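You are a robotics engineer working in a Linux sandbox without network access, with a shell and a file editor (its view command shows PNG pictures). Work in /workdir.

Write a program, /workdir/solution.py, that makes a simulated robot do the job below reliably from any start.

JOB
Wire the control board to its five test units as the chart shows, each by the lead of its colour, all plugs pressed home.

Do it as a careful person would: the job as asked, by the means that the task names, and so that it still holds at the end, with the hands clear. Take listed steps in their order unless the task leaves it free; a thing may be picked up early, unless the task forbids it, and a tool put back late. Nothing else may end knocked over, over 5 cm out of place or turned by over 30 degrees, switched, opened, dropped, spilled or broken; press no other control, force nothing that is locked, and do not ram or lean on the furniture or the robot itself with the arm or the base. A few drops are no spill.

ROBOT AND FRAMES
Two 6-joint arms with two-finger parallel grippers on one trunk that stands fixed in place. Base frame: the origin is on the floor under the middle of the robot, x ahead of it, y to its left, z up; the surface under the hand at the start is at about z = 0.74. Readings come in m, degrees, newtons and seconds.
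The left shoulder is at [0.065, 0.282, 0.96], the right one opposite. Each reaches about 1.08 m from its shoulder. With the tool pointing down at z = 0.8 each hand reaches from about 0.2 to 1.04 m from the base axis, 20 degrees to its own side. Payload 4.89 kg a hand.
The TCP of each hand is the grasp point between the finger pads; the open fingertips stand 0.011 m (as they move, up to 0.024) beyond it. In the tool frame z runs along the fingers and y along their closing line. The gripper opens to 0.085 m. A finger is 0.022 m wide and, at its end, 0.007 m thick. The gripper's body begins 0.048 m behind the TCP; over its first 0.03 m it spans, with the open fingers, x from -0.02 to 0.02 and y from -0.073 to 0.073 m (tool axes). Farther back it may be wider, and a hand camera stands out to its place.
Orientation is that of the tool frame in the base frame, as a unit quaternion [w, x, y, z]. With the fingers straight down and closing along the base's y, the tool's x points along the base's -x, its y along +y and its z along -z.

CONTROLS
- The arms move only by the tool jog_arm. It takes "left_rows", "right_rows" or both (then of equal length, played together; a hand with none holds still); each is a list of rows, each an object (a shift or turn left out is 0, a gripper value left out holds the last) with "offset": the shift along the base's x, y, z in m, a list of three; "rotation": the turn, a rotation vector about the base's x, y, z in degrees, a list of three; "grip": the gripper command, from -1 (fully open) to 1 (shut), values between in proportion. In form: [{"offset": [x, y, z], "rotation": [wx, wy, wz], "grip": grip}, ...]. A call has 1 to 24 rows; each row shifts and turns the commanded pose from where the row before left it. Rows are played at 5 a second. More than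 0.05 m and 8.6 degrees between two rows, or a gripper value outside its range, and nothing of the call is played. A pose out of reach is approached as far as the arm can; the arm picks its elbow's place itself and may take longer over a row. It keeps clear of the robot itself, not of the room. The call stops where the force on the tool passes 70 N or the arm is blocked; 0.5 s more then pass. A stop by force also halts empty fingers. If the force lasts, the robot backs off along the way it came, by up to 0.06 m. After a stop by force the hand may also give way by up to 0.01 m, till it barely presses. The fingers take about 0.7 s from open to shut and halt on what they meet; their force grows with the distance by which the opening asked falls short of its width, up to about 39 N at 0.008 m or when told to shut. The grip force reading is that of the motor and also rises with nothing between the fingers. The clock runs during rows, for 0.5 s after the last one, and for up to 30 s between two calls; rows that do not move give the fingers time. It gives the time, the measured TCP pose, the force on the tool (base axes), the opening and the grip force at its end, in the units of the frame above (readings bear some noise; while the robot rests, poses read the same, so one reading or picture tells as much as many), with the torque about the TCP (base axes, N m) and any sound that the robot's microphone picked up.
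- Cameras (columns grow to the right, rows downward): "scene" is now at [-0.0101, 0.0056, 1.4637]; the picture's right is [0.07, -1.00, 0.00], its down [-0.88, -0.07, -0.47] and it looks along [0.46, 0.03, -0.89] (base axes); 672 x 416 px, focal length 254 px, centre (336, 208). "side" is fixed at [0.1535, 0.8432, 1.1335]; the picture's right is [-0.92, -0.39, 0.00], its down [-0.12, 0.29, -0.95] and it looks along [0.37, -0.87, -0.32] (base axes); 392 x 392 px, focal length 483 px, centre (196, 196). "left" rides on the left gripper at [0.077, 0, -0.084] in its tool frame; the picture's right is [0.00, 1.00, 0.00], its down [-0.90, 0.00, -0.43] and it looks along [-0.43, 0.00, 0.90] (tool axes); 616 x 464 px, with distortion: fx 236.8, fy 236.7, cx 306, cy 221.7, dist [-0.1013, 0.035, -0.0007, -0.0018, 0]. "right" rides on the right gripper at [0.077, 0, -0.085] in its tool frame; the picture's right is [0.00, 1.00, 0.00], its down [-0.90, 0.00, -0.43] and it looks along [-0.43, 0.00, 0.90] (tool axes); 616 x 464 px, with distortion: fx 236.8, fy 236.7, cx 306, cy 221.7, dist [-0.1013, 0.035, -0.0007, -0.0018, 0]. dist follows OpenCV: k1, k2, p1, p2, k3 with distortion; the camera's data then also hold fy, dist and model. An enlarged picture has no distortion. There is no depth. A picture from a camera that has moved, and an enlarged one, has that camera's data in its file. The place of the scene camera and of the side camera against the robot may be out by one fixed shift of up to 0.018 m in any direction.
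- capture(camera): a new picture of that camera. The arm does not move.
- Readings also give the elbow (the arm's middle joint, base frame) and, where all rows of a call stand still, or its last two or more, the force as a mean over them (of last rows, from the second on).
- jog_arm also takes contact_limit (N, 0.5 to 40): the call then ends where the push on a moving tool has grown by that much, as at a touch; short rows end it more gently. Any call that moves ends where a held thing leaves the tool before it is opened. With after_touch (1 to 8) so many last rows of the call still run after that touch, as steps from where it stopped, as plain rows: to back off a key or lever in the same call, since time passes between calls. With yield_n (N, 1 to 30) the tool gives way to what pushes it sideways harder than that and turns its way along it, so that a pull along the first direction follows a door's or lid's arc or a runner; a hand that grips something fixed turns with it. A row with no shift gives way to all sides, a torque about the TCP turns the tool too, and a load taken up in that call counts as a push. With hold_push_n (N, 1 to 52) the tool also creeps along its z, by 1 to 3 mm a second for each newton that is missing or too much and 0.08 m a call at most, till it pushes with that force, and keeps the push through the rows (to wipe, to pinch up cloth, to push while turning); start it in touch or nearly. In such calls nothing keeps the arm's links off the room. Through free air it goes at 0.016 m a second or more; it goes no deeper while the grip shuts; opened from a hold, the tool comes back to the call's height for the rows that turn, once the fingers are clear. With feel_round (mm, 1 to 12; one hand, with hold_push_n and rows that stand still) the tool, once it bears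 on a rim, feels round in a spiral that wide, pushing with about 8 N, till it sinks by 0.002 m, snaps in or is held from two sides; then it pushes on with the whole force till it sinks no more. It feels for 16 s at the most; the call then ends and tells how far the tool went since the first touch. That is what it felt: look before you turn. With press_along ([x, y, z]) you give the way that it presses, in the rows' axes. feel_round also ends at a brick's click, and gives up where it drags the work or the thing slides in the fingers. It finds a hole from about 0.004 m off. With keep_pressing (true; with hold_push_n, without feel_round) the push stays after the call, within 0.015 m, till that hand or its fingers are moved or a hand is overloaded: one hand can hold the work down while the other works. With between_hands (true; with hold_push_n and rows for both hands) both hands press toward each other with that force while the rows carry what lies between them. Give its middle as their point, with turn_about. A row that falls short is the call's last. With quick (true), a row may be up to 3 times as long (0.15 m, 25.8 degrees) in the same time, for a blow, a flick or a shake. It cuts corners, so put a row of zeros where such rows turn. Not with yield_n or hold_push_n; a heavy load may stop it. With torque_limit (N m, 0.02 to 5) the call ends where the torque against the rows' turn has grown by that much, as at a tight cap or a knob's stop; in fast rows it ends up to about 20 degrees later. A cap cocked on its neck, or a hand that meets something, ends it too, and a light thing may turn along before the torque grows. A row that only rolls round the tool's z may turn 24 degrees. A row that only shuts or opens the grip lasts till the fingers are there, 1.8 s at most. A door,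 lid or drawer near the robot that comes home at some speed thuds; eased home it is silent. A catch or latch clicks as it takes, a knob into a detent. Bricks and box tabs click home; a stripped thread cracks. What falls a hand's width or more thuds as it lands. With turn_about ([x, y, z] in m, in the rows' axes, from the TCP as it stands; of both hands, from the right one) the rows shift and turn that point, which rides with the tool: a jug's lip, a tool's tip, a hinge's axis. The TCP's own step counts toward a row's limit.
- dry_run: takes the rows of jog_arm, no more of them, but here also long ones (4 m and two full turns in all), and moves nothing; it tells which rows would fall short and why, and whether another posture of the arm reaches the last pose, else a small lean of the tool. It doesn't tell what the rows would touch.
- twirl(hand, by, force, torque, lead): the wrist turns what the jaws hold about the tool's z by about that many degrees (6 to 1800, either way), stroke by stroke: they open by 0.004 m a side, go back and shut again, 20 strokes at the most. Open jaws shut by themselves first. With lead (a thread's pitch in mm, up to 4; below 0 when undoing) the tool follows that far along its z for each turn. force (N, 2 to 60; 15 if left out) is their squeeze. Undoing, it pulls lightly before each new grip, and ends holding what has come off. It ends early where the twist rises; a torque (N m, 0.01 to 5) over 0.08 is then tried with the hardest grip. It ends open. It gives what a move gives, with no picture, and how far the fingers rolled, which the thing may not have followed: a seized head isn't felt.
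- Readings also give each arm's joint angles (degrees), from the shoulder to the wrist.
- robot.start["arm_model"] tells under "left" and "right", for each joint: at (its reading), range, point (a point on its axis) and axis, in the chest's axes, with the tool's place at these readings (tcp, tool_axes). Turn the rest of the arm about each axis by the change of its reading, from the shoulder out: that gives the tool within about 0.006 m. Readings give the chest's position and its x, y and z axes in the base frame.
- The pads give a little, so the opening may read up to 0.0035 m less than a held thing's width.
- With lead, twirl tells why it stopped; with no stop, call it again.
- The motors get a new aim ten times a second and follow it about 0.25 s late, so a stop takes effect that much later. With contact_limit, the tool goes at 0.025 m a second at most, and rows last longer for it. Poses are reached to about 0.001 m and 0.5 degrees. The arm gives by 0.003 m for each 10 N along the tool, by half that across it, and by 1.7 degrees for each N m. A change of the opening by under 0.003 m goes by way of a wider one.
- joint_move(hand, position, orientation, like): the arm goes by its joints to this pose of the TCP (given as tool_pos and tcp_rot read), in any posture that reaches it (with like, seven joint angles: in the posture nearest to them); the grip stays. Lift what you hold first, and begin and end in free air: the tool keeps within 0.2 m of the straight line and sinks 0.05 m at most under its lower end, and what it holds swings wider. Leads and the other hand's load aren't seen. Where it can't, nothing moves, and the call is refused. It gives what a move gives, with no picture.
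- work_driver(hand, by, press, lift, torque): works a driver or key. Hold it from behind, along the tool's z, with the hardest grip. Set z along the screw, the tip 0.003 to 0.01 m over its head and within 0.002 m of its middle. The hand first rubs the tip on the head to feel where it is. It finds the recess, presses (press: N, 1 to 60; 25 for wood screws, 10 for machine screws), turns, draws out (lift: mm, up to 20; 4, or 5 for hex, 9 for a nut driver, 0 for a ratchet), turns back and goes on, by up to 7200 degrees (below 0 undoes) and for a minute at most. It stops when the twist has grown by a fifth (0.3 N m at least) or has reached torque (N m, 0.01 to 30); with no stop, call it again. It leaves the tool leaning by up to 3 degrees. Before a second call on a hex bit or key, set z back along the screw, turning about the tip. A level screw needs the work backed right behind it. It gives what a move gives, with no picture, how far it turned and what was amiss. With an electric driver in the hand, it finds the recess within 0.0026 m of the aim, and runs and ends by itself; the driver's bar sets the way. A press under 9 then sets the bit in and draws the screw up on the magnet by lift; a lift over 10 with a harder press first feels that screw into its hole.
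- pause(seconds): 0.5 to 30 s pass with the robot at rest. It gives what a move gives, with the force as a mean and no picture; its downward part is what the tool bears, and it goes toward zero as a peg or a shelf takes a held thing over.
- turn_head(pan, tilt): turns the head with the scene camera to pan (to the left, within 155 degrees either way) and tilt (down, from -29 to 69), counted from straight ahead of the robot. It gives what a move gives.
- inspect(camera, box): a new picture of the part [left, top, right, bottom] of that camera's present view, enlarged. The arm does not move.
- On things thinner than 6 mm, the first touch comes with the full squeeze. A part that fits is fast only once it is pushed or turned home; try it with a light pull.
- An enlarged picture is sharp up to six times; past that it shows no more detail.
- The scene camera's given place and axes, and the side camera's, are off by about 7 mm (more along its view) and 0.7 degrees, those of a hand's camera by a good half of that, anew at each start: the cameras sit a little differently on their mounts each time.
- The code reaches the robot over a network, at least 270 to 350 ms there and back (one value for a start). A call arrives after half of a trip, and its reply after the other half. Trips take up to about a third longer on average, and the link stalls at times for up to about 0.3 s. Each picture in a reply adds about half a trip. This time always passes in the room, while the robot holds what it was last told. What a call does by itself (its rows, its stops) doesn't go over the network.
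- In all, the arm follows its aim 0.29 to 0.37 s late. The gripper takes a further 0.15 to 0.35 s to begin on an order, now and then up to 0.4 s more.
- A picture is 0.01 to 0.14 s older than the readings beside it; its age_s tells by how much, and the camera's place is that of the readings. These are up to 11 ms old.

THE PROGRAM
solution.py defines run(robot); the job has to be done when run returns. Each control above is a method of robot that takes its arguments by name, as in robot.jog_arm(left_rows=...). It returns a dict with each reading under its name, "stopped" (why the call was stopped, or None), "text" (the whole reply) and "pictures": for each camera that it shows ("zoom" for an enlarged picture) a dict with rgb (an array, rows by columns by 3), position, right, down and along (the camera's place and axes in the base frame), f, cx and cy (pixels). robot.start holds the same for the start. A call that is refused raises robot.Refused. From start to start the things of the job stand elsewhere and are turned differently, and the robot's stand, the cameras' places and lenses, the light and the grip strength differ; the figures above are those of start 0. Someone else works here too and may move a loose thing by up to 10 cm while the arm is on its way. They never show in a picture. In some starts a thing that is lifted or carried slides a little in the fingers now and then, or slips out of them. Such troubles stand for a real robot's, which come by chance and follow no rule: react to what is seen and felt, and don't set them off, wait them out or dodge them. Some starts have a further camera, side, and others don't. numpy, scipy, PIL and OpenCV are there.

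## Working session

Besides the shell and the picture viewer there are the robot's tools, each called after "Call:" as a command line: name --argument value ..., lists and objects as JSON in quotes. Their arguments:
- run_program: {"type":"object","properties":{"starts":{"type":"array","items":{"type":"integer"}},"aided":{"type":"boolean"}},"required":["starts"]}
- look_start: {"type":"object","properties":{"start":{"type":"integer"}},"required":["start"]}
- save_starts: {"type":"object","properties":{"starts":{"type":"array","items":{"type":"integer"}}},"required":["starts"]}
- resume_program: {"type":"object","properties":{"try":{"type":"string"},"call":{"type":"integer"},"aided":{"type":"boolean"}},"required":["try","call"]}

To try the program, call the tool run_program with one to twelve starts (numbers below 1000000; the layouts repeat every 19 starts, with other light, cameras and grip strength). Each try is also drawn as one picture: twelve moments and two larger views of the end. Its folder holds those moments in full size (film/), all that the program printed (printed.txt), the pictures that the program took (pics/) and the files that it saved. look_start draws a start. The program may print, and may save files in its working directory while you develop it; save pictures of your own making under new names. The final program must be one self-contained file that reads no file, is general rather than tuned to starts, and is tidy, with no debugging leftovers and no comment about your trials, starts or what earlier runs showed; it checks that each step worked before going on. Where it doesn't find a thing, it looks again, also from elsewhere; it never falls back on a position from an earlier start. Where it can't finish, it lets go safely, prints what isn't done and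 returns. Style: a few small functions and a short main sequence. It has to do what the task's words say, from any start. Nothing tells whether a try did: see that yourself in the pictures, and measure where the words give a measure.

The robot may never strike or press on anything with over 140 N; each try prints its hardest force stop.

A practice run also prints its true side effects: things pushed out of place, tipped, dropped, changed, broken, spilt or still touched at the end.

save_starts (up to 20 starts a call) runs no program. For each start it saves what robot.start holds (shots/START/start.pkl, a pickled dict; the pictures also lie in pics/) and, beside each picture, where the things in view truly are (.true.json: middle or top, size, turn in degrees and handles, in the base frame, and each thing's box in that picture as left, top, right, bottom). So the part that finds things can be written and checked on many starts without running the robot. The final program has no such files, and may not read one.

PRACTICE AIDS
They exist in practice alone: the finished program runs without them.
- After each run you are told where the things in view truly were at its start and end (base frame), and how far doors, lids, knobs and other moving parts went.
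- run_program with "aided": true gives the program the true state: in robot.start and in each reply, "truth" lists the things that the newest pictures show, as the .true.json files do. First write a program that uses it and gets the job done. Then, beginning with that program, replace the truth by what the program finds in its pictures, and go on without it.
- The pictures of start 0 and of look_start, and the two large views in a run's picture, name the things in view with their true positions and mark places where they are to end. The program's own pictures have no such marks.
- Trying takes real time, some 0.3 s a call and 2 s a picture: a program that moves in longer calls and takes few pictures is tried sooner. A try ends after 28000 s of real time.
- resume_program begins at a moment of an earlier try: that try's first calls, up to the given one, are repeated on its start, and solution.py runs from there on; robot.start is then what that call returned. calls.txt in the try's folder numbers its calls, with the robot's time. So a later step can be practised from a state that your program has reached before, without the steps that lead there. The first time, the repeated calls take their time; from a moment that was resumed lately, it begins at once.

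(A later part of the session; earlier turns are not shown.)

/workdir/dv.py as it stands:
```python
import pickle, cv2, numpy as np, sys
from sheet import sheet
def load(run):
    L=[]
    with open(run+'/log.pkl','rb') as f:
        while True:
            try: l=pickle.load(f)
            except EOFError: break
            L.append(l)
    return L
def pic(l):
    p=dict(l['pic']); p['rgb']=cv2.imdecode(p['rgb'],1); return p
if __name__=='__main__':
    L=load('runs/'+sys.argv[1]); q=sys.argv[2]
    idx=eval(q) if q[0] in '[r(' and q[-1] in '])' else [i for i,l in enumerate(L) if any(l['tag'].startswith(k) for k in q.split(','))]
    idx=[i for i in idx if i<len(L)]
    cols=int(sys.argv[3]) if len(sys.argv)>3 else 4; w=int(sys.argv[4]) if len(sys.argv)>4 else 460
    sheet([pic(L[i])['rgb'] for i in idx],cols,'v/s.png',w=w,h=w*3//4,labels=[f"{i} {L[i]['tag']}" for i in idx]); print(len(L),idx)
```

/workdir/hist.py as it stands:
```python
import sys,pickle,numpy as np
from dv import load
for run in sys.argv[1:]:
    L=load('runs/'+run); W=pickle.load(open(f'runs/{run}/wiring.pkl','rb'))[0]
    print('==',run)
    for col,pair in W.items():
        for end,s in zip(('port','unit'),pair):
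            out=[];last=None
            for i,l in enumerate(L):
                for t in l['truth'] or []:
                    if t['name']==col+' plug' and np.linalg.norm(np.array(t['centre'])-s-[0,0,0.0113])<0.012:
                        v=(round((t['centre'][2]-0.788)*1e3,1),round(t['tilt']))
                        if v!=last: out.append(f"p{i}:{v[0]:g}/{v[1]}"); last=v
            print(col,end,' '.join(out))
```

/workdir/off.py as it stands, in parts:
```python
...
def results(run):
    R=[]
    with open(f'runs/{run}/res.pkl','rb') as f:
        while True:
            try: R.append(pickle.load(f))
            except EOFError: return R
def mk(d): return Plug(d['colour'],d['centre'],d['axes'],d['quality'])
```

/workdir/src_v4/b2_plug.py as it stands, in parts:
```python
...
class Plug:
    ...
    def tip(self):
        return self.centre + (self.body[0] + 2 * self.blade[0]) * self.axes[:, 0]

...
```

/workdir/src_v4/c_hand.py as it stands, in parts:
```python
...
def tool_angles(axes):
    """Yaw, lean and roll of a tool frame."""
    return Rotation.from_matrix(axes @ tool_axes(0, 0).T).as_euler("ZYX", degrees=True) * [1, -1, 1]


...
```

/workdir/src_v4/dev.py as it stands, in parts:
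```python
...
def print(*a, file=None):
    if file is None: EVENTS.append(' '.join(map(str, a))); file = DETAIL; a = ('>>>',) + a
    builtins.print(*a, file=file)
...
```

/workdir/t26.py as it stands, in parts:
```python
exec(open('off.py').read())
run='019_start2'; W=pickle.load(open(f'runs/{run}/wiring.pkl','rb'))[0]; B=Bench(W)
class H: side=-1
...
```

```bash
cd /workdir; cat > t28.py <<'E'
exec(open('off.py').read())
import glob
rows=[]
for run in sorted(glob.glob('runs/019_start*')):
    name=run[5:]; L=load(run); R=results(name)
    for r in R:
        if r[0]=='fit_seated_plug':
            home,p=mk(r[2][0]),mk(r[2][1]); l=L[r[1]-1]
            T=[t for t in l['truth'] or [] if t['name']==p.colour+' plug' and np.linalg.norm(np.array(t['centre'])[:2]-home.centre[:2])<0.012]
            t=T[0] if T else None
            yaw=tool_angles(Rotation.from_quat(np.roll(l['r']['left_tcp_rot'],-1)).as_matrix())[0]
            rows.append(dict(run=name,i=r[1]-1,col=p.colour,y=home.centre[1],yaw=round(yaw),cam=l['cam'],q=p.quality,est=(p.tip[2]-home.tip[2])*1e3,home=home,
               true=(t['centre'][2]-0.7883)*1e3 if t else np.nan,foot=t['foot_top_z'] if t else None,tilt=t['tilt'] if t else None))
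pickle.dump([{k:(vars(v) if isinstance(v,Plug) else v) for k,v in r.items()} for r in rows],open('seated19.pkl','wb'))
last=None
for r in rows:
    key=(r['run'],r['col'],round(r['y'],3))
    if key!=last or r['yaw']==0:
        print(); 
        if last is None or key[0]!=last[0]: print(r['run'])
        print(f" p{r['i']} {r['cam'][0]} {r['col'][:3]} y{r['y']:.2f} T{r['true']:.1f}/{r['tilt']}:",end='')
    print(f" {r['est']:.1f}/{r['q']:.2f}",end=''); last=key
E
python3 t28.py | awk 'NF' | paste -sd' ' | sed 's/019_start/\n019_start/g' | cut -c1-1500
```

```text
019_start0  p98 l red y0.02 T-0.3/1: -1.2/0.69 -0.0/0.44 -0.8/0.43  p101 l yel y0.05 T-0.3/1: 4.4/0.44 0.2/0.31 0.1/0.30  p104 l bro y0.08 T0.7/1: 0.6/0.61 0.1/0.42 0.2/0.49  p107 l bro y0.17 T0.7/9: -0.4/0.61 0.7/0.38 -0.1/0.54  p110 l red y0.25 T-0.3/3: -0.7/0.67 -0.8/0.50 -0.8/0.46  p113 r blu y-0.24 T-0.3/1: -0.6/0.74  p114 r blu y-0.24 T-0.3/1: -0.6/0.73  p115 r blu y-0.24 T-0.3/1: -0.6/0.74  p116 r whi y-0.18 T-0.3/0: -0.3/0.16  p117 r whi y-0.18 T-0.3/0: -0.2/0.13  p118 r whi y-0.18 T-0.3/0: -0.3/0.17  p119 r yel y-0.12 T-0.3/0: 1.1/0.34  p120 r yel y-0.12 T-0.3/0: 1.2/0.37  p121 r yel y-0.12 T-0.3/0: 1.2/0.35  p122 r whi y-0.04 T-0.3/3: 0.0/0.33  p123 r whi y-0.04 T-0.3/3: 0.1/0.32  p124 r whi y-0.04 T-0.3/3: -0.0/0.34  p125 r blu y-0.01 T-0.3/2: -1.0/0.73 -1.1/0.42 -1.0/0.46 
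019_start1  p107 l red y0.02 T-0.3/3: -0.4/0.79 -0.5/0.49 -0.9/0.44  p110 l yel y0.05 T-0.3/0: -0.6/0.57 -0.9/0.37 -0.7/0.38  p113 l bro y0.08 T0.7/5: -0.0/0.65 -0.7/0.41 -0.5/0.45  p116 l bro y0.17 T-0.3/0: -0.7/0.70 -0.6/0.43 -0.6/0.44  p119 l red y0.25 T-0.3/0: -1.0/0.68 -0.6/0.47 -0.5/0.50  p122 r blu y-0.24 T-0.3/1: -1.5/0.74 -1.1/0.45 -1.5/0.46  p125 r whi y-0.18 T1.7/0: 0.2/0.24 0.1/0.20 0.5/0.24  p128 r yel y-0.12 T1.7/1: 0.9/0.56 0.7/0.38 1.0/0.44  p131 r whi y-0.04 T2.7/3: 6.5/0.40 4.4/0.07 5.0/0.22  p134 r blu y-0.01 T-0.3/0: -1.2/0.72 -1.1/0.44 -1.3/0.51 
019_start15  p85 l red y0.02 T-0.3/2: -0.4/0.76 -0.5/0.43 0.2/0.44  p88 l yel y0.05 T1.7/1: 1.6/0.58 1.3/0.40 1.4/0.40  p91 l bro y0.08 T-0.3/2: -0.0/0.67 -0.5/0.43 -0.3/0.45  p94 l bro y0.17 T0.7/1: 1.0/0.76 0.7/0.45 1.1/0.51  p97 l red y0.25 T-0.3/1: -0.9/0.64 -0.7/0.49 -0.9/0.51  p100 r blu y-0.24 T-0.3/0: -0.3/0.74 -0.5/0.45 -0.3/0.47  p103 r whi y-0.18 T-0.3/0: -0.2/0.22 -0.0/0.14 -0.1/0.24  p106 r yel y-0.12 T0.7/1: 0.4/0.62 0.1/0.37 0.9/0.41  p109 r whi y-0.04 T0.7/1: 0.5/0.35 0.5/0.22 0.3/0.33  p112 r blu y-0.01 T-0.3/4: 0.2/0.72 0.4/0.39 -0.4/0.42 
019_start16  p90 l red y0.02 T1.7/3: 1.1/0.75 1.0/0.43 1.4/0.51  p93 l yel y0.05 T-0.3/0: -0.8/0.51 -1.0/0.37 -1.4/0.37  p96 l bro y0.08 T1.7/1: 1.3/0.76 1.4/0.45 1.1/0.46  p99 l bro y0.17 T0.7/1: -0.1/0.72 -0.2/0.47 0.6/0.54  p102 l red y0.25 T-0.3/1: -1.2/0.70 -1.1/0.49 -1.0/0.49  p105 r blu y-0.24 T-0.3/0: -0.8/0.74 -0.3/0.52 -0.8/0.54  p108 r whi y-0.18 T-0.3/1: -0.4/0.18 -0.9/0.15 -0.9/0.20  p111 r yel y-0.12 T-0.3/1: -0.7/0.61 -0.1/0.39 -1.0/0.40  p114 r whi y-0.04 T1.7/1: 1.2/0.36 1.5/0.25 0.9/0.29  p117 r blu y-0.01 T-0.3/0: -0.8/0.73 -0.5/0.39 -0.8/0.49 
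019_start17  p120 l red y0.02 T-0.3/1: -1.4/0.78 -1.2/0.44 -0.6/0.47  p123 l yel y0.05 T-0.3/3: -1.2/0.45 -0.9/0.42 -0.7/0.30  p126 l bro y0.08 T3.7/4: 4.3/0.66 2.5/0.44 2.9/0.46  p129 l bro y0.17 T-0.3/0: -1.5/0.73 -1.2/0.47 1.3/0.53  p132 l red y0.25 T-0.3/0: -1.3/0.69 -1.5/0.51 -1.2/0.51  p135 r blu y-0.24 T2.7/0: 3.3/0.70 3.8/0.43 3.7/0.51  p138 r whi y-0.18 T-0.3/0: 0.7/0.13 0.8/0.11 0.7/0.13  p141 r yel y-0.12 T2.7/8: 3.3/0.59 5.1/0.39 3.4/0.48  p144 r whi y-0.04 T2.7/7: 4.5/0.24 3.9/0.19 2.9/0.13  p147 r blu y-0.01 T1.7/1: 5.5/0.41 3.0/0.25 2.8/0.43 
019_start18  p92 l red y0.02 T-0.3/1: -0.3/0.80 -0.4/0.49 -0.4/0.47  p95 l yel y0.05 T-0.3/1: 1.9/0.36 0.2/0.49 -0.8/0.30  p98 l bro y0.08 T-0.3/2: 0.1/0.66 0.3/0.43 -0.3/0.49  p101 l bro y0.17 T1.7/1: 1.5/0.73 2.7/0.45 1.6/0.50  p104 l red y0.25 T-0.3/1: -0.5/0.68 -0.3/0.50 -0.7/0.52  p107 r blu y-0.24 T-0.3/0: -1.8/0.73 -1.1/0.48 -1.6/0.48  p110 r whi y-0.18 T-0.3/1: -1.5/0.05 -1.0/0.19 -1.6/-0.03  p113 r yel y-0.12 T-0.3/3: -0.9/0.43 -0.4/0.25 -1.3/0.28  p116 r whi y-0.04 T-0.3/1: 0.3/0.37 -0.7/0.19 -0.3/0.34  p119 r blu y-0.01 T-0.3/1: -1.3/0.70 -0.5/0.32 -1.4/0.46 
019_start2  p111 l red y0.07 T-0.3/2: -0.8/0.73 -0.8/0.43 -0.4/0.45  p114 l yel y0.10 T-0.3/1: -0.9/0.57 -1.0/0.40 -1.1/0.40  p117 l bro y0.13 T-0.3/2: -1.2/0.62 -0.6/0.43 -1.0/0.47  p120 l bro y0.22 T-0.3/1: -1.2/0.76 -0.8/0.51 -1.1/0.49  p123 l red y0.30 T-0.3/0: -1.1/0.71 -0.8/0.47 -0.8/0.51  p126 r blu y-0.19 T-0.3/1: -0.8/0.73 -0.3/0.47 0.2/0.49  p129 r yel y-0.07 T-0.3/0: -0.6/0.61 -1.2/0.33 -0.4/0.39  p132 r whi y0.01 T-0.3/2: 0.1/0.29 -0.4/0.19 -0.0/0.27  p135 r blu y0.04 T-0.3/0: -0.2/0.69 -0.5/0.41 -0.3/0.44  p177 l red y0.07 T1.7/6: 1.6/0.78 1.7/0.36 1.2/0.45  p180 l yel y0.10 Tnan/None: 1.7/-0.46 1.3/-0.53 2.5/-0.13  p183 l bro y0.13 T-0.3/2: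 -1.3/0.67 -0.8/0.44 -0.8/0.46  p186 l bro y0.22 T-0.3/1: 0.3/0.74 -0.6/0.47 
019_start3  p147 l red y0.02 T-0.3/3: 0.4/0.65 1.0/0.42 -0.4/0.42  p150 l yel y0.05 T-0.3/1: 0.1/0.39 -0.1/0.24 0.1/0.20  p153 l bro y0.08 T-0.3/0: 0.1/0.65 -0.2/0.43 -0.3/0.42  p156 l bro y0.17 T-0.3/1: -0.4/0.75 2.7/0.50 2.4/0.57  p159 l red y0.25 T-0.3/1: -0.3/0.70 1.0/0.46 0.0/0.51  p162 r blu y-0.24 T-0.3/0: -0.6/0.74 -0.6/0.45 -0.3/0.48  p165 r yel y-0.12 T-0.3/0: -0.9/0.65 -0.4/0.38 -0.9/0.51  p168 r whi y-0.04 T-0.3/1: -0.3/0.31 -0.0/0.14 2.4/0.19  p171 r blu y-0.01 T-0.3/2: -0.6/0.67 -0.4/0.43 -0.3/0.47 
019_start4  p93 l red y-0.03 T2.7/11: 3.9/0.50 4.0/0.34 4.1/0.30  p96 l yel y0.00 T-0.3/2: -0.2/0.52 -0.1/0.41 -0.7/0.36  p99 l bro y0.03 T-0.3/1: 0.0/0.67 -0.1/0.46 -0.2/0.48  p102 l bro y0.12 T1.7/1: 1.5/0.74 1.5/0.45 2.5/0.54  p105 l red y0.20 T0.7/0: 1.1/0.70 0.8/0.48 0.9/0.50  p108 r blu y-0.29 T-0.3/2: -0.4/0.73 0.8/0.52 0.1/0.43  p111 r whi y-0.23 T-0.3/0: -0.1/0.23 -0.4/0.20 -0.2/0.19  p114 r yel y-0.17 T-0.3/0: -0.3/0.70 -0.4/0.45 -0.5/0.46  p117 r whi y-0.09 T-0.3/1: 1.0/0.40 -0.1/0.17 0.1/0.33  p120 r blu y-0.06 T1.7/1: 1.0/0.66 1.0/0.40 1.2/0.41 
019_start5  p114 l red y0.02 T-0.3/1: -0.6/0.84 -0.8/0.46 -0.9/0.48  p117 l yel y0.05 T-0.3/1: -0.8/0.51 -1.2/0.39 -0.9/0.39  p120 l bro y0.08 T1.7/2: 0.9/0.59 0.9/0.42 1.3/0.45  p123 l bro y0.17 T-0.3/1: -0.6/0.50 -0.6/0.30 0.1/0.36  p126 l red y0.25 T-0.3/1: -0.7/0.69 -1.0/0.47 2.6/0.53  p129 r blu y-0.24 T-0.3/3: -0.6/0.76 -0.5/0.44 -0.5/0.46  p132 r whi y-0.18 T-0.3/2: -1.0/0.16 -0.8/0.12 -0.5/0.16  p135 r yel y-0.12 T1.7/1: 0.8/0.69 0.6/0.44 1.0/0.48  p138 r whi y-0.04 T-0.3/1: 8.0/0.21 0.2/0.04 2.4/0.23  p141 r blu y-0.01 T1.7/5: 0.9/0.70 1.1/0.40 1.3/0.41 
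019_start6  p132 l red y0.02 T0.7/3: 0.6/0.77 1.6/0.29 0.4/0.49  p135 l yel y0.05 T-0.3/1: -0.6/0.55 -0.3/0.37 -1.0/0.36  p138 l bro y0.08 T-0.3/1: -0.3/0.63 -0.1/0.42 -0.5/0.46  p141 l bro y0.17 T-0.3/1: 0.4/0.67 -0.4/0.43 0.1/0.47  p144 l red y0.25 T-0.3/2: 0.1/0.69 0.1/0.46 -0.4/0.48  p147 r blu y-0.24 T-0.3/0: -0.8/0.74 -0.5/0.50 -0.3/0.56  p150 r whi y-0.18 T-0.3/2: -0.1/0.14 -0.2/0.13 0.1/0.13  p153 r whi y-0.04 T-0.3/3: -0.7/0.27 -0.6/0.19 1.2/0.18  p156 r blu y-0.01 T-0.3/0: -0.7/0.44 0.8/0.35 -0.1/0.30  p196 l red y0.02 T0.7/4: 0.5/0.78 0.6/0.40 
019_start7  p98 l red y0.02 T-0.3/2: -0.6/0.72 0.6/0.43 1.2/0.42  p101 l yel y0.05 T-0.3/1: -0.5/0.57 -1.1/0.41 -0.8/0.40  p104 l bro y0.08 T5.7/1: 5.0/0.64 5.1/0.41 5.5/0.45  p107 l bro y0.17 T0.7/2: 0.5/0.73 0.7/0.44 0.4/0.46  p110 l red y0.25 T-0.3/0: -0.9/0.70 -1.1/0.49 -0.1/0.51  p113 r blu y-0.24 T-0.3/0: -0.9/0.73 -0.6/0.44 -0.8/0.49  p116 r whi y-0.18 T0.7/0: 0.4/0.22 0.3/0.24 0.5/0.24  p119 r yel y-0.12 T-0.3/0: -0.8/0.71 -0.7/0.47 -0.7/0.41  p122 r whi y-0.04 T2.7/6: 3.3/0.37 3.2/0.18 3.2/0.26  p125 r blu y-0.01 T5.7/7: 4.6/0.76 4.4/0.47 4.9/0.44
```

```bash
cd /workdir; for s in 1 7 17; do echo "== $s"; n=$(grep -n "^= doubtful_plugs" runs/019_start$s/detail.txt | head -1 | cut -d: -f1); sed -n "$n,\$p" runs/019_start$s/detail.txt | grep -v "^= \(press\|let_go\|take\)\|^let_go\|^press" | sed 's/contact_limit/cl/; s/, .press_along.: \[0, 0, -1\]//; s/np.float64//g' | cut -c1-190 | head -60; done
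```

```text
== 1
= doubtful_plugs {('white', 'unit'): (nan), ('white', 'port'): (0.006515295446515523)}  cpu 9.8
take_seated left  (white, unit) 
  #604 t=1243.6 L 2  [0.4501, 0.3284, 1.3801] [-0. -0. -0.] F [-0.2, -0.4, 0.2] gap 0.0221 
  #605 t=1248.3 R 18  [0.45, -0.3311, 1.3798] [-1.  0. -0.] F [0.3, -0.2, 0.5] gap 0.0401 
  #606 t=1253.9 L 23  [0.3894, -0.1811, 0.8249] [ 0. 35.  0.] F [-0.2, 0.5, -0.1] gap 0.0221 
  #607 t=1257.2 L 3 {'cl': 7} [0.4365, -0.1785, 0.8071] [ 0. 35. -0.] F [-0.8, -0.7, -0.2] gap 0.0221 
  #608 t=1258.6 L 2 {'cl': 7} [0.4355, -0.1796, 0.8061] [-0. 35.  0.] F [-0.2, -0.4, -0.1] gap 0.0221 
  #609 t=1260.7 L 2  [0.4355, -0.1797, 0.8061] [-0. 35.  0.] F [-0.6, -0.2, -0.2] gap 0.0132 
  #610 t=1262.8 L 5 {'hold_push_n': 26} [0.4351, -0.1802, 0.8038] [ 0. 36. -0.] F [-5.2, 4.5, 26.4] gap 0.0132 
  #611 t=1264.9 L 5 {'hold_push_n': 2} [0.4356, -0.1802, 0.804] [-0. 35. -0.] F [-0.2, 0.8, 3.5] gap 0.0132 
  #612 t=1266.8 L 2  [0.4353, -0.18, 0.8031] [-0. 35. -0.] F [0.3, 0.0, -0.6] gap 0.0219 
  #613 t=1268.9 L 5  [0.3432, -0.1785, 0.934] [-0. 35. -0.] F [-0.6, -0.3, 1.0] gap 0.0219 
take_seated left  (white, port) 
  #614 t=1270.3 L 2  [0.3433, -0.1786, 0.9402] [-0. 35.  0.] F [0.0, 0.0, -0.2] gap 0.0219 
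  #615 t=1271.8 L 2  [0.3432, -0.1786, 0.94] [-0. 35. -0.] F [-0.9, 0.3, 0.8] gap 0.0219 
  #616 t=1274.6 L 9  [0.3854, -0.0441, 0.8257] [-0. 35.  0.] F [0.1, -0.3, -1.0] gap 0.0219 
  #617 t=1278.0 L 3 {'cl': 7} [0.4355, -0.0435, 0.8069] [ 0. 35.  0.] F [-0.5, 1.0, 0.0] gap 0.0219 
  #618 t=1279.9 L 2  [0.4354, -0.0435, 0.8064] [ 0. 35. -0.] F [-1.2, -0.6, 0.0] gap 0.013 
  #619 t=1281.9 L 5 {'hold_push_n': 26} [0.4352, -0.0436, 0.8048] [ 0. 36. -0.] F [-5.6, 3.8, 24.3] gap 0.013 
  #620 t=1284.0 L 5 {'hold_push_n': 2} [0.4356, -0.0434, 0.8053] [ 0. 35. -0.] F [-0.4, -2.2, 1.7] gap 0.013 
  #621 t=1285.9 L 2  [0.4356, -0.0429, 0.8044] [ 0. 35. -0.] F [0.0, -0.3, 0.2] gap 0.0222 
  #622 t=1288.2 L 6  [0.3453, -0.0442, 0.9354] [-0. 35.  0.] F [0.7, -0.2, 0.0] gap 0.0222 
= check_seated None  cpu 10.0
  #623 t=1292.5 L 16  [0.4475, 0.332, 1.3811] [0. 0. 0.] F [0.6, -0.3, 0.1] gap 0.0222 
>>> All five leads are plugged in.
== 7
= doubtful_plugs {('brown', 'port'): (0.004950831217227503), ('white', 'unit'): (nan), ('white', 'port'): (0.0033106744148853062), ('blue', 'port'): (0.004560028600384736)}  cpu 9.7
take_seated left  (brown, port) 
  #546 t=1030.4 L 2  [0.4504, 0.3305, 1.3783] [ 0. -0.  0.] F [0.7, -0.5, 0.3] gap 0.0249 
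  #547 t=1035.1 R 18  [0.4483, -0.3312, 1.3771] [-0. -0.  0.] F [0.4, -0.5, -0.7] gap 0.0394 
  #548 t=1039.6 L 18  [0.3867, 0.0826, 0.8248] [-0. 35.  0.] F [-0.9, -0.4, 0.4] gap 0.0249 
  #549 t=1042.8 L 3 {'cl': 7} [0.43, 0.0822, 0.8088] [-0. 35.  0.] F [-2.0, 0.5, -0.1] gap 0.0249 stopped in row 3 (left hand): the force on the tool changed by as much as was asked; the com
  #550 t=1044.9 L 6  [0.3382, 0.0842, 0.9398] [-0. 35.  0.] F [0.3, 0.3, 0.8] gap 0.0249 
>>> brown lead: the seated plug is out of reach
take_seated left  (white, unit) 
  #551 t=1046.2 L 2  [0.3384, 0.0841, 0.9399] [-0. 35.  0.] F [1.4, 0.2, 1.3] gap 0.0217 
  #552 t=1049.5 L 12  [0.3843, -0.182, 0.8252] [-0. 35.  0.] F [-0.7, -0.8, 0.0] gap 0.0217 
  #553 t=1052.8 L 3 {'cl': 7} [0.4364, -0.179, 0.8054] [-0. 35.  0.] F [0.1, -0.4, 0.0] gap 0.0217 
  #554 t=1054.0 L 2 {'cl': 7} [0.4355, -0.1801, 0.8063] [ 0. 35.  0.] F [0.3, -0.2, -0.2] gap 0.0217 
  #555 t=1055.7 L 2  [0.4354, -0.1803, 0.8063] [ 0. 35.  0.] F [0.2, -0.7, 0.3] gap 0.0136 
  #556 t=1057.6 L 5 {'hold_push_n': 26} [0.4348, -0.1803, 0.805] [ 1. 36. -0.] F [-5.0, 6.9, 27.9] gap 0.0128 
  #557 t=1059.5 L 5 {'hold_push_n': 2} [0.4352, -0.1802, 0.8053] [ 1. 36. -0.] F [0.6, -0.1, 3.4] gap 0.0128 
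  #558 t=1061.4 L 2  [0.4352, -0.1803, 0.8042] [ 1. 35. -0.] F [0.5, 0.8, 0.0] gap 0.0216 
  #559 t=1063.3 L 5  [0.3405, -0.1814, 0.9366] [ 1. 35. -0.] F [0.3, 0.1, -1.0] gap 0.0216 
take_seated left  (white, port) 
  #560 t=1064.6 L 2  [0.3406, -0.1815, 0.9364] [ 1. 35. -0.] F [-0.3, 0.0, 0.3] gap 0.0216 
  #561 t=1067.3 L 9  [0.3902, -0.0422, 0.8252] [-0. 35. -0.] F [0.4, -0.5, 0.4] gap 0.0216 
  #562 t=1070.3 L 3 {'cl': 7} [0.4345, -0.0432, 0.8073] [-0. 35. -0.] F [0.4, -0.1, -0.1] gap 0.0216 
  #563 t=1071.6 L 2 {'cl': 7} [0.4354, -0.0442, 0.806] [-0. 35. -0.] F [-0.4, 0.0, 0.7] gap 0.0216 
  #564 t=1073.5 L 2  [0.4354, -0.0441, 0.8061] [-0. 35.  1.] F [0.4, -0.2, -0.2] gap 0.0128 
  #565 t=1075.4 L 5 {'hold_push_n': 26} [0.4346, -0.0444, 0.803] [ 0. 36.  0.] F [-5.3, 6.8, 24.6] gap 0.0128 
  #566 t=1077.3 L 5 {'hold_push_n': 2} [0.435, -0.0443, 0.8034] [-0. 36.  0.] F [0.1, 1.2, 3.0] gap 0.0128 
  #567 t=1079.0 L 2  [0.4352, -0.0443, 0.8022] [-0. 35.  0.] F [-0.7, 0.7, -0.4] gap 0.0216 
  #568 t=1080.9 L 5  [0.3432, -0.0453, 0.9343] [-0. 35.  0.] F [0.1, 0.1, 0.5] gap 0.0216 
take_seated left  (blue, port) 
  #569 t=1082.2 L 2  [0.3435, -0.0446, 0.9392] [-0. 35.  0.] F [0.5, -0.2, -0.3] gap 0.0216 
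  #570 t=1083.5 L 2  [0.3434, -0.0446, 0.9392] [-0. 35.  0.] F [0.3, -0.2, 0.4] gap 0.0216 
  #571 t=1085.8 L 7  [0.3868, -0.0115, 0.8242] [-0. 35.  0.] F [0.5, -0.5, 0.1] gap 0.0216 
  #572 t=1088.9 L 3 {'cl': 7} [0.4345, -0.013, 0.8079] [ 0. 35. -0.] F [0.6, -0.1, -0.1] gap 0.0216 
  #573 t=1090.2 L 2 {'cl': 7} [0.4356, -0.0119, 0.8056] [-0. 35.  0.] F [0.1, -0.3, -0.6] gap 0.0216 
  #574 t=1092.1 L 2  [0.4356, -0.0115, 0.8058] [-0. 35.  0.] F [0.0, -1.0, 1.4] gap 0.013 
  #575 t=1094.0 L 5 {'hold_push_n': 26} [0.4354, -0.012, 0.8021] [ 0. 36. -0.] F [-2.2, 2.4, 24.9] gap 0.013 
  #576 t=1095.9 L 5 {'hold_push_n': 2} [0.4358, -0.012, 0.8023] [-0. 35.  0.] F [0.7, 0.7, 3.0] gap 0.013 
  #577 t=1097.6 L 2  [0.4357, -0.0114, 0.8019] [-0. 35.  0.] F [-0.7, -1.4, 2.8] gap 0.0215 
  #578 t=1099.5 L 5  [0.3426, -0.0112, 0.9322] [-0. 35.  0.] F [0.4, -0.6, -0.7] gap 0.0215 
= check_seated None  cpu 10.0
  #579 t=1103.5 L 15  [0.4514, 0.3306, 1.3815] [ 0. -0.  0.] F [-0.3, 0.6, -0.1] gap 0.0215 
>>> All five leads are plugged in.
== 17
= doubtful_plugs {('brown', 'port'): (0.004314290820030986), ('blue', 'unit'): (0.0033213122892757907), ('white', 'unit'): (nan), ('yellow', 'unit'): (0.003296880911415001), ('white', 'port'
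take_seated left  (brown, port) 
  #697 t=1406.4 L 2  [0.4494, 0.3326, 1.379] [ 0. -0. -0.] F [-0.1, -0.1, -0.3] gap 0.0248 
  #698 t=1411.1 R 18  [0.4501, -0.3292, 1.3779] [0. 0. 0.] F [0.7, -0.3, 0.2] gap 0.0401 
  #699 t=1415.9 L 19  [0.3852, 0.0834, 0.8267] [-0. 35.  0.] F [0.8, -0.8, 0.9] gap 0.0248 
  #700 t=1419.3 L 3 {'cl': 7} [0.4345, 0.0839, 0.8063] [ 0. 35. -0.] F [0.2, -0.4, 0.4] gap 0.0248 
  #701 t=1420.8 L 2 {'cl': 7} [0.4355, 0.085, 0.8064] [ 0. 35. -0.] F [0.1, 0.6, 0.3] gap 0.0248 
  #702 t=1422.6 L 2  [0.4354, 0.0846, 0.8065] [-0. 35.  0.] F [0.7, -0.9, -0.3] gap 0.0163 
  #703 t=1424.7 L 5 {'hold_push_n': 26} [0.4344, 0.0844, 0.8024] [-0. 36. -0.] F [-6.7, 0.4, 24.3] gap 0.0163 
  #704 t=1426.7 L 5 {'hold_push_n': 2} [0.4349, 0.0843, 0.8028] [-1. 35.  0.] F [-2.6, 0.2, 3.5] gap 0.0163 
  #705 t=1428.9 L 2  [0.4348, 0.0846, 0.8029] [-1. 35.  0.] F [-0.5, 0.2, 0.9] gap 0.0258 
  #706 t=1431.1 L 6  [0.3425, 0.0868, 0.934] [ 0. 35.  0.] F [0.5, 0.1, 0.0] gap 0.0258 
take_seated left  (blue, unit) 
  #707 t=1432.6 L 2  [0.3427, 0.0866, 0.9392] [ 0. 35.  0.] F [0.0, 0.2, 0.2] gap 0.0258 
  #708 t=1434.6 L 2  [0.3427, 0.0866, 0.9392] [ 0. 35.  0.] F [-0.7, 1.0, 0.5] gap 0.0222 
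  #709 t=1438.4 L 14  [0.3864, -0.2409, 0.8227] [ 0. 35.  0.] F [-0.3, -0.2, -0.4] gap 0.0222 
  #710 t=1441.7 L 3 {'cl': 7} [0.435, -0.2408, 0.8071] [ 0. 35.  0.] F [-0.5, 0.4, -0.4] gap 0.0222 
  #711 t=1443.1 L 2 {'cl': 7} [0.435, -0.2398, 0.8062] [ 0. 35.  0.] F [-0.5, 0.3, -0.1] gap 0.0222 
  #712 t=1444.9 L 2  [0.4349, -0.2399, 0.8063] [ 0. 35. -0.] F [-0.8, -0.6, -0.2] gap 0.0132 
  #713 t=1446.9 L 5 {'hold_push_n': 26} [0.4346, -0.2402, 0.8025] [ 0. 36. -0.] F [-3.9, 7.1, 25.5] gap 0.0128 
  #714 t=1448.9 L 5 {'hold_push_n': 2} [0.4351, -0.2401, 0.8028] [ 0. 35. -0.] F [0.1, 0.8, 2.4] gap 0.0128 
  #715 t=1450.8 L 2  [0.4349, -0.2401, 0.8021] [ 0. 35. -0.] F [0.0, -0.3, 1.2] gap 0.0218 
  #716 t=1453.0 L 6  [0.3436, -0.2403, 0.9335] [-0. 35.  0.] F [0.2, 0.2, -0.4] gap 0.0218 
take_seated left  (white, unit) 
  #717 t=1454.4 L 2  [0.3437, -0.2401, 0.9394] [-0. 35.  0.] F [1.0, -1.2, 0.4] gap 0.0218 
  #718 t=1455.8 L 2  [0.3438, -0.2401, 0.9394] [-0. 35.  0.] F [0.2, 0.7, -0.8] gap 0.0218 
  #719 t=1458.2 L 7  [0.3864, -0.1788, 0.8258] [ 0. 35.  0.] F [-0.1, 0.3, 0.5] gap 0.0218 
  #720 t=1461.5 L 3 {'cl': 7} [0.4352, -0.179, 0.806] [-0. 35. -0.] F [-0.9, 0.4, 0.9] gap 0.0218 
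  #721 t=1463.4 L 2  [0.4351, -0.1794, 0.8061] [-0. 35. -0.] F [0.0, -2.3, -0.1] gap 0.0131 
  #722 t=1465.4 L 5 {'hold_push_n': 26} [0.4346, -0.1796, 0.8054] [ 0. 36. -0.] F [-2.7, 4.3, 23.8] gap 0.0131 
  #723 t=1467.4 L 5 {'hold_push_n': 2} [0.4351, -0.1797, 0.8057] [-0. 35. -0.] F [1.4, -0.5, 0.0] gap 0.0131 
  #724 t=1469.2 L 2  [0.4352, -0.1798, 0.8051] [-0. 35. -0.] F [0.2, 0.2, 0.2] gap 0.0221 
  #725 t=1471.5 L 6  [0.3428, -0.1792, 0.9352] [-0. 35. -0.] F [0.2, 0.1, 0.3] gap 0.0221 
take_seated left  (yellow, unit) 
  #726 t=1472.9 L 2  [0.3429, -0.1793, 0.935] [-0. 35. -0.] F [-0.2, 0.4, -0.3] gap 0.0221 
  #727 t=1475.3 L 7  [0.3876, -0.1191, 0.8244] [ 0. 35. -0.] F [-0.1, -0.9, 1.2] gap 0.0221 
  #728 t=1478.7 L 3 {'cl': 7} [0.4336, -0.1196, 0.8073] [ 0. 35. -0.] F [-0.8, 0.1, -0.5] gap 0.0221 
  #729 t=1480.1 L 2 {'cl': 7} [0.4356, -0.1205, 0.8067] [-0. 35.  0.] F [0.0, 0.3, 0.3] gap 0.0221 
  #730 t=1481.5 L 2 {'cl': 7} [0.4355, -0.1192, 0.8067] [ 0. 35. -0.] F [-0.1, 0.3, 0.9] gap 0.0221 
  #731 t=1483.3 L 2  [0.4354, -0.1193, 0.8069] [-0. 35. -0.] F [0.2, -0.5, 0.6] gap 0.0132 
  #732 t=1485.3 L 5 {'hold_push_n': 26} [0.4347, -0.1197, 0.8029] [ 1. 36. -1.] F [-1.8, 2.4, 25.1] gap 0.0132 
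  #733 t=1487.4 L 5 {'hold_push_n': 2} [0.4352, -0.1198, 0.8032] [ 0. 35. -0.] F [0.2, -1.0, 3.1] gap 0.0132 
  #734 t=1489.2 L 2  [0.435, -0.1195, 0.8019] [ 0. 35. -0.] F [-0.2, -0.1, 2.1] gap 0.0221 
  #735 t=1491.2 L 5  [0.3418, -0.1168, 0.9313] [ 0. 35. -0.] F [0.5, -0.6, 0.4] gap 0.0221 
take_seated left  (white, port) 
  #736 t=1492.7 L 2  [0.3421, -0.1175, 0.9392] [ 0. 35. -0.] F [0.4, -0.4, 0.1] gap 0.0221 
  #737 t=1494.1 L 2  [0.342, -0.1175, 0.9393] [ 0. 35. -0.] F [0.1, 0.8, 0.5] gap 0.0221 
  #738 t=1496.5 L 7  [0.3864, -0.0464, 0.8273] [-0. 35.  0.] F [0.3, 0.1, -0.8] gap 0.0221 
  #739 t=1499.9 L 3 {'cl': 7} [0.4359, -0.043, 0.8044] [ 0. 35. -0.] F [-0.7, -0.1, 0.3] gap 0.0221 
  #740 t=1501.3 L 2 {'cl': 7} [0.4356, -0.0434, 0.8066] [-0. 35.  0.] F [-1.0, -0.7, 0.9] gap 0.0221 
  #741 t=1503.6 L 2  [0.4353, -0.0437, 0.8069] [-0. 35.  0.] F [-1.7, -0.7, -0.7] gap 0.013 
  #742 t=1505.6 L 5 {'hold_push_n': 26} [0.4347, -0.044, 0.8049] [ 0. 36.  0.] F [-5.0, 4.8, 25.0] gap 0.013 
  #743 t=1507.6 L 5 {'hold_push_n': 2} [0.4353, -0.0441, 0.8055] [ 0. 35.  0.] F [-1.2, -0.5, 3.1] gap 0.013 
  #744 t=1509.4 L 2  [0.4352, -0.0441, 0.8051] [ 0. 35.  0.] F [-0.6, -1.0, 1.7] gap 0.0215 
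  #745 t=1511.6 L 6  [0.3432, -0.0433, 0.9337] [ 0. 35.  0.] F [0.1, -0.1, 0.3] gap 0.022 
take_seated left  (blue, port) 
  #746 t=1513.1 L 2  [0.3433, -0.0432, 0.9399] [ 0. 35.  0.] F [0.4, 0.6, 0.6] gap 0.022 
  #747 t=1514.5 L 2  [0.3433, -0.0432, 0.9399] [ 0. 35.  0.] F [0.1, -1.3, -1.0] gap 0.022 
  #748 t=1516.7 L 6  [0.3858, -0.0126, 0.8256] [ 0. 35.  0.] F [-0.2, -0.2, 0.1] gap 0.022 
  #749 t=1520.2 L 3 {'cl': 7} [0.4325, -0.0127, 0.8081] [-1. 35. -0.] F [-2.9, 1.1, 0.5] gap 0.022 stopped in row 3 (left hand): the force on the tool changed by as much as was asked; the co
```

```bash
cd /workdir; cat > t29.py <<'E'
import pickle,re,numpy as np
rows=pickle.load(open('seated19.pkl','rb'))
for run in sorted({r['run'] for r in rows}):
    W=pickle.load(open(f'runs/{run}/wiring.pkl','rb'))[0]
    pulled=re.findall(r"^pull \('(\w+)', '(\w+)'\) 0",open(f'runs/{run}/detail.txt').read(),re.M)
    out=[]
    for r in rows:
        if r['run']==run and r['yaw']==0 and r['true']>0.5:
            end='port' if abs(W[r['col']][0][1]-r['y'])<0.005 else 'unit'
            out.append(f"{r['col']} {end} {r['true']:.1f}"+('' if (r['col'],end) in pulled else ' NATURAL'))
    print(run,len(pulled),out)
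E
python3 t29.py; python3 hist.py 019_start16 019_start4 | cut -c1-200; sed -n 1,40p runs/019_start16/printed.txt | cut -c1-300
```

```text
019_start0 2 ['brown port 0.7', 'brown unit 0.7 NATURAL']
019_start1 4 ['brown port 0.7 NATURAL', 'white unit 1.7', 'yellow unit 1.7', 'white port 2.7']
019_start15 4 ['yellow port 1.7', 'brown unit 0.7', 'yellow unit 0.7', 'white port 0.7']
019_start16 4 ['red port 1.7', 'brown port 1.7', 'brown unit 0.7', 'white port 1.7']
019_start17 4 ['brown port 3.7', 'blue unit 2.7', 'yellow unit 2.7', 'white port 2.7 NATURAL', 'blue port 1.7']
019_start18 4 ['brown unit 1.7']
019_start2 4 ['red port 1.7']
019_start3 0 []
019_start4 3 ['red port 2.7 NATURAL', 'brown unit 1.7', 'red unit 0.7', 'blue port 1.7']
019_start5 4 ['brown port 1.7', 'yellow unit 1.7', 'blue port 1.7']
019_start6 0 ['red port 0.7 NATURAL', 'red port 0.7 NATURAL']
019_start7 4 ['brown port 5.7', 'brown unit 0.7 NATURAL', 'white unit 0.7', 'white port 2.7', 'blue port 5.7']
== 019_start16
brown port p38:0/1 p67:0/2 p90:2/1
brown unit p44:0/0 p90:1/1
red port p26:0/0 p67:0/3 p90:2/3
red unit p32:0/1 p44:0/0 p67:0/1
yellow port p67:0/0
yellow unit p78:0/1
white port p50:0/1 p55:0/0 p84:0/1 p90:2/1
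white unit p61:0/2 p78:0/1
blue port p84:0/0
blue unit p90:0/0
== 019_start4
brown port p38:0/0 p68:0/1
brown unit p45:0/0 p93:2/1
red port p26:0/0 p68:0/1 p87:0/2 p93:3/11
red unit p32:0/1 p93:1/0
yellow port p68:0/1 p73:0/0 p93:0/2
yellow unit p74:0/1 p93:0/0
white port p51:0/2 p62:0/1 p87:0/2 p92:0/1
white unit p62:0/0
blue port p80:0/0 p93:2/1
blue unit p93:0/2
t=1125.9 calls=553 wall=1570 white: plug cannot be seated as it is held; yellow: plug cannot be seated as it is held; All five leads are plugged in.
```

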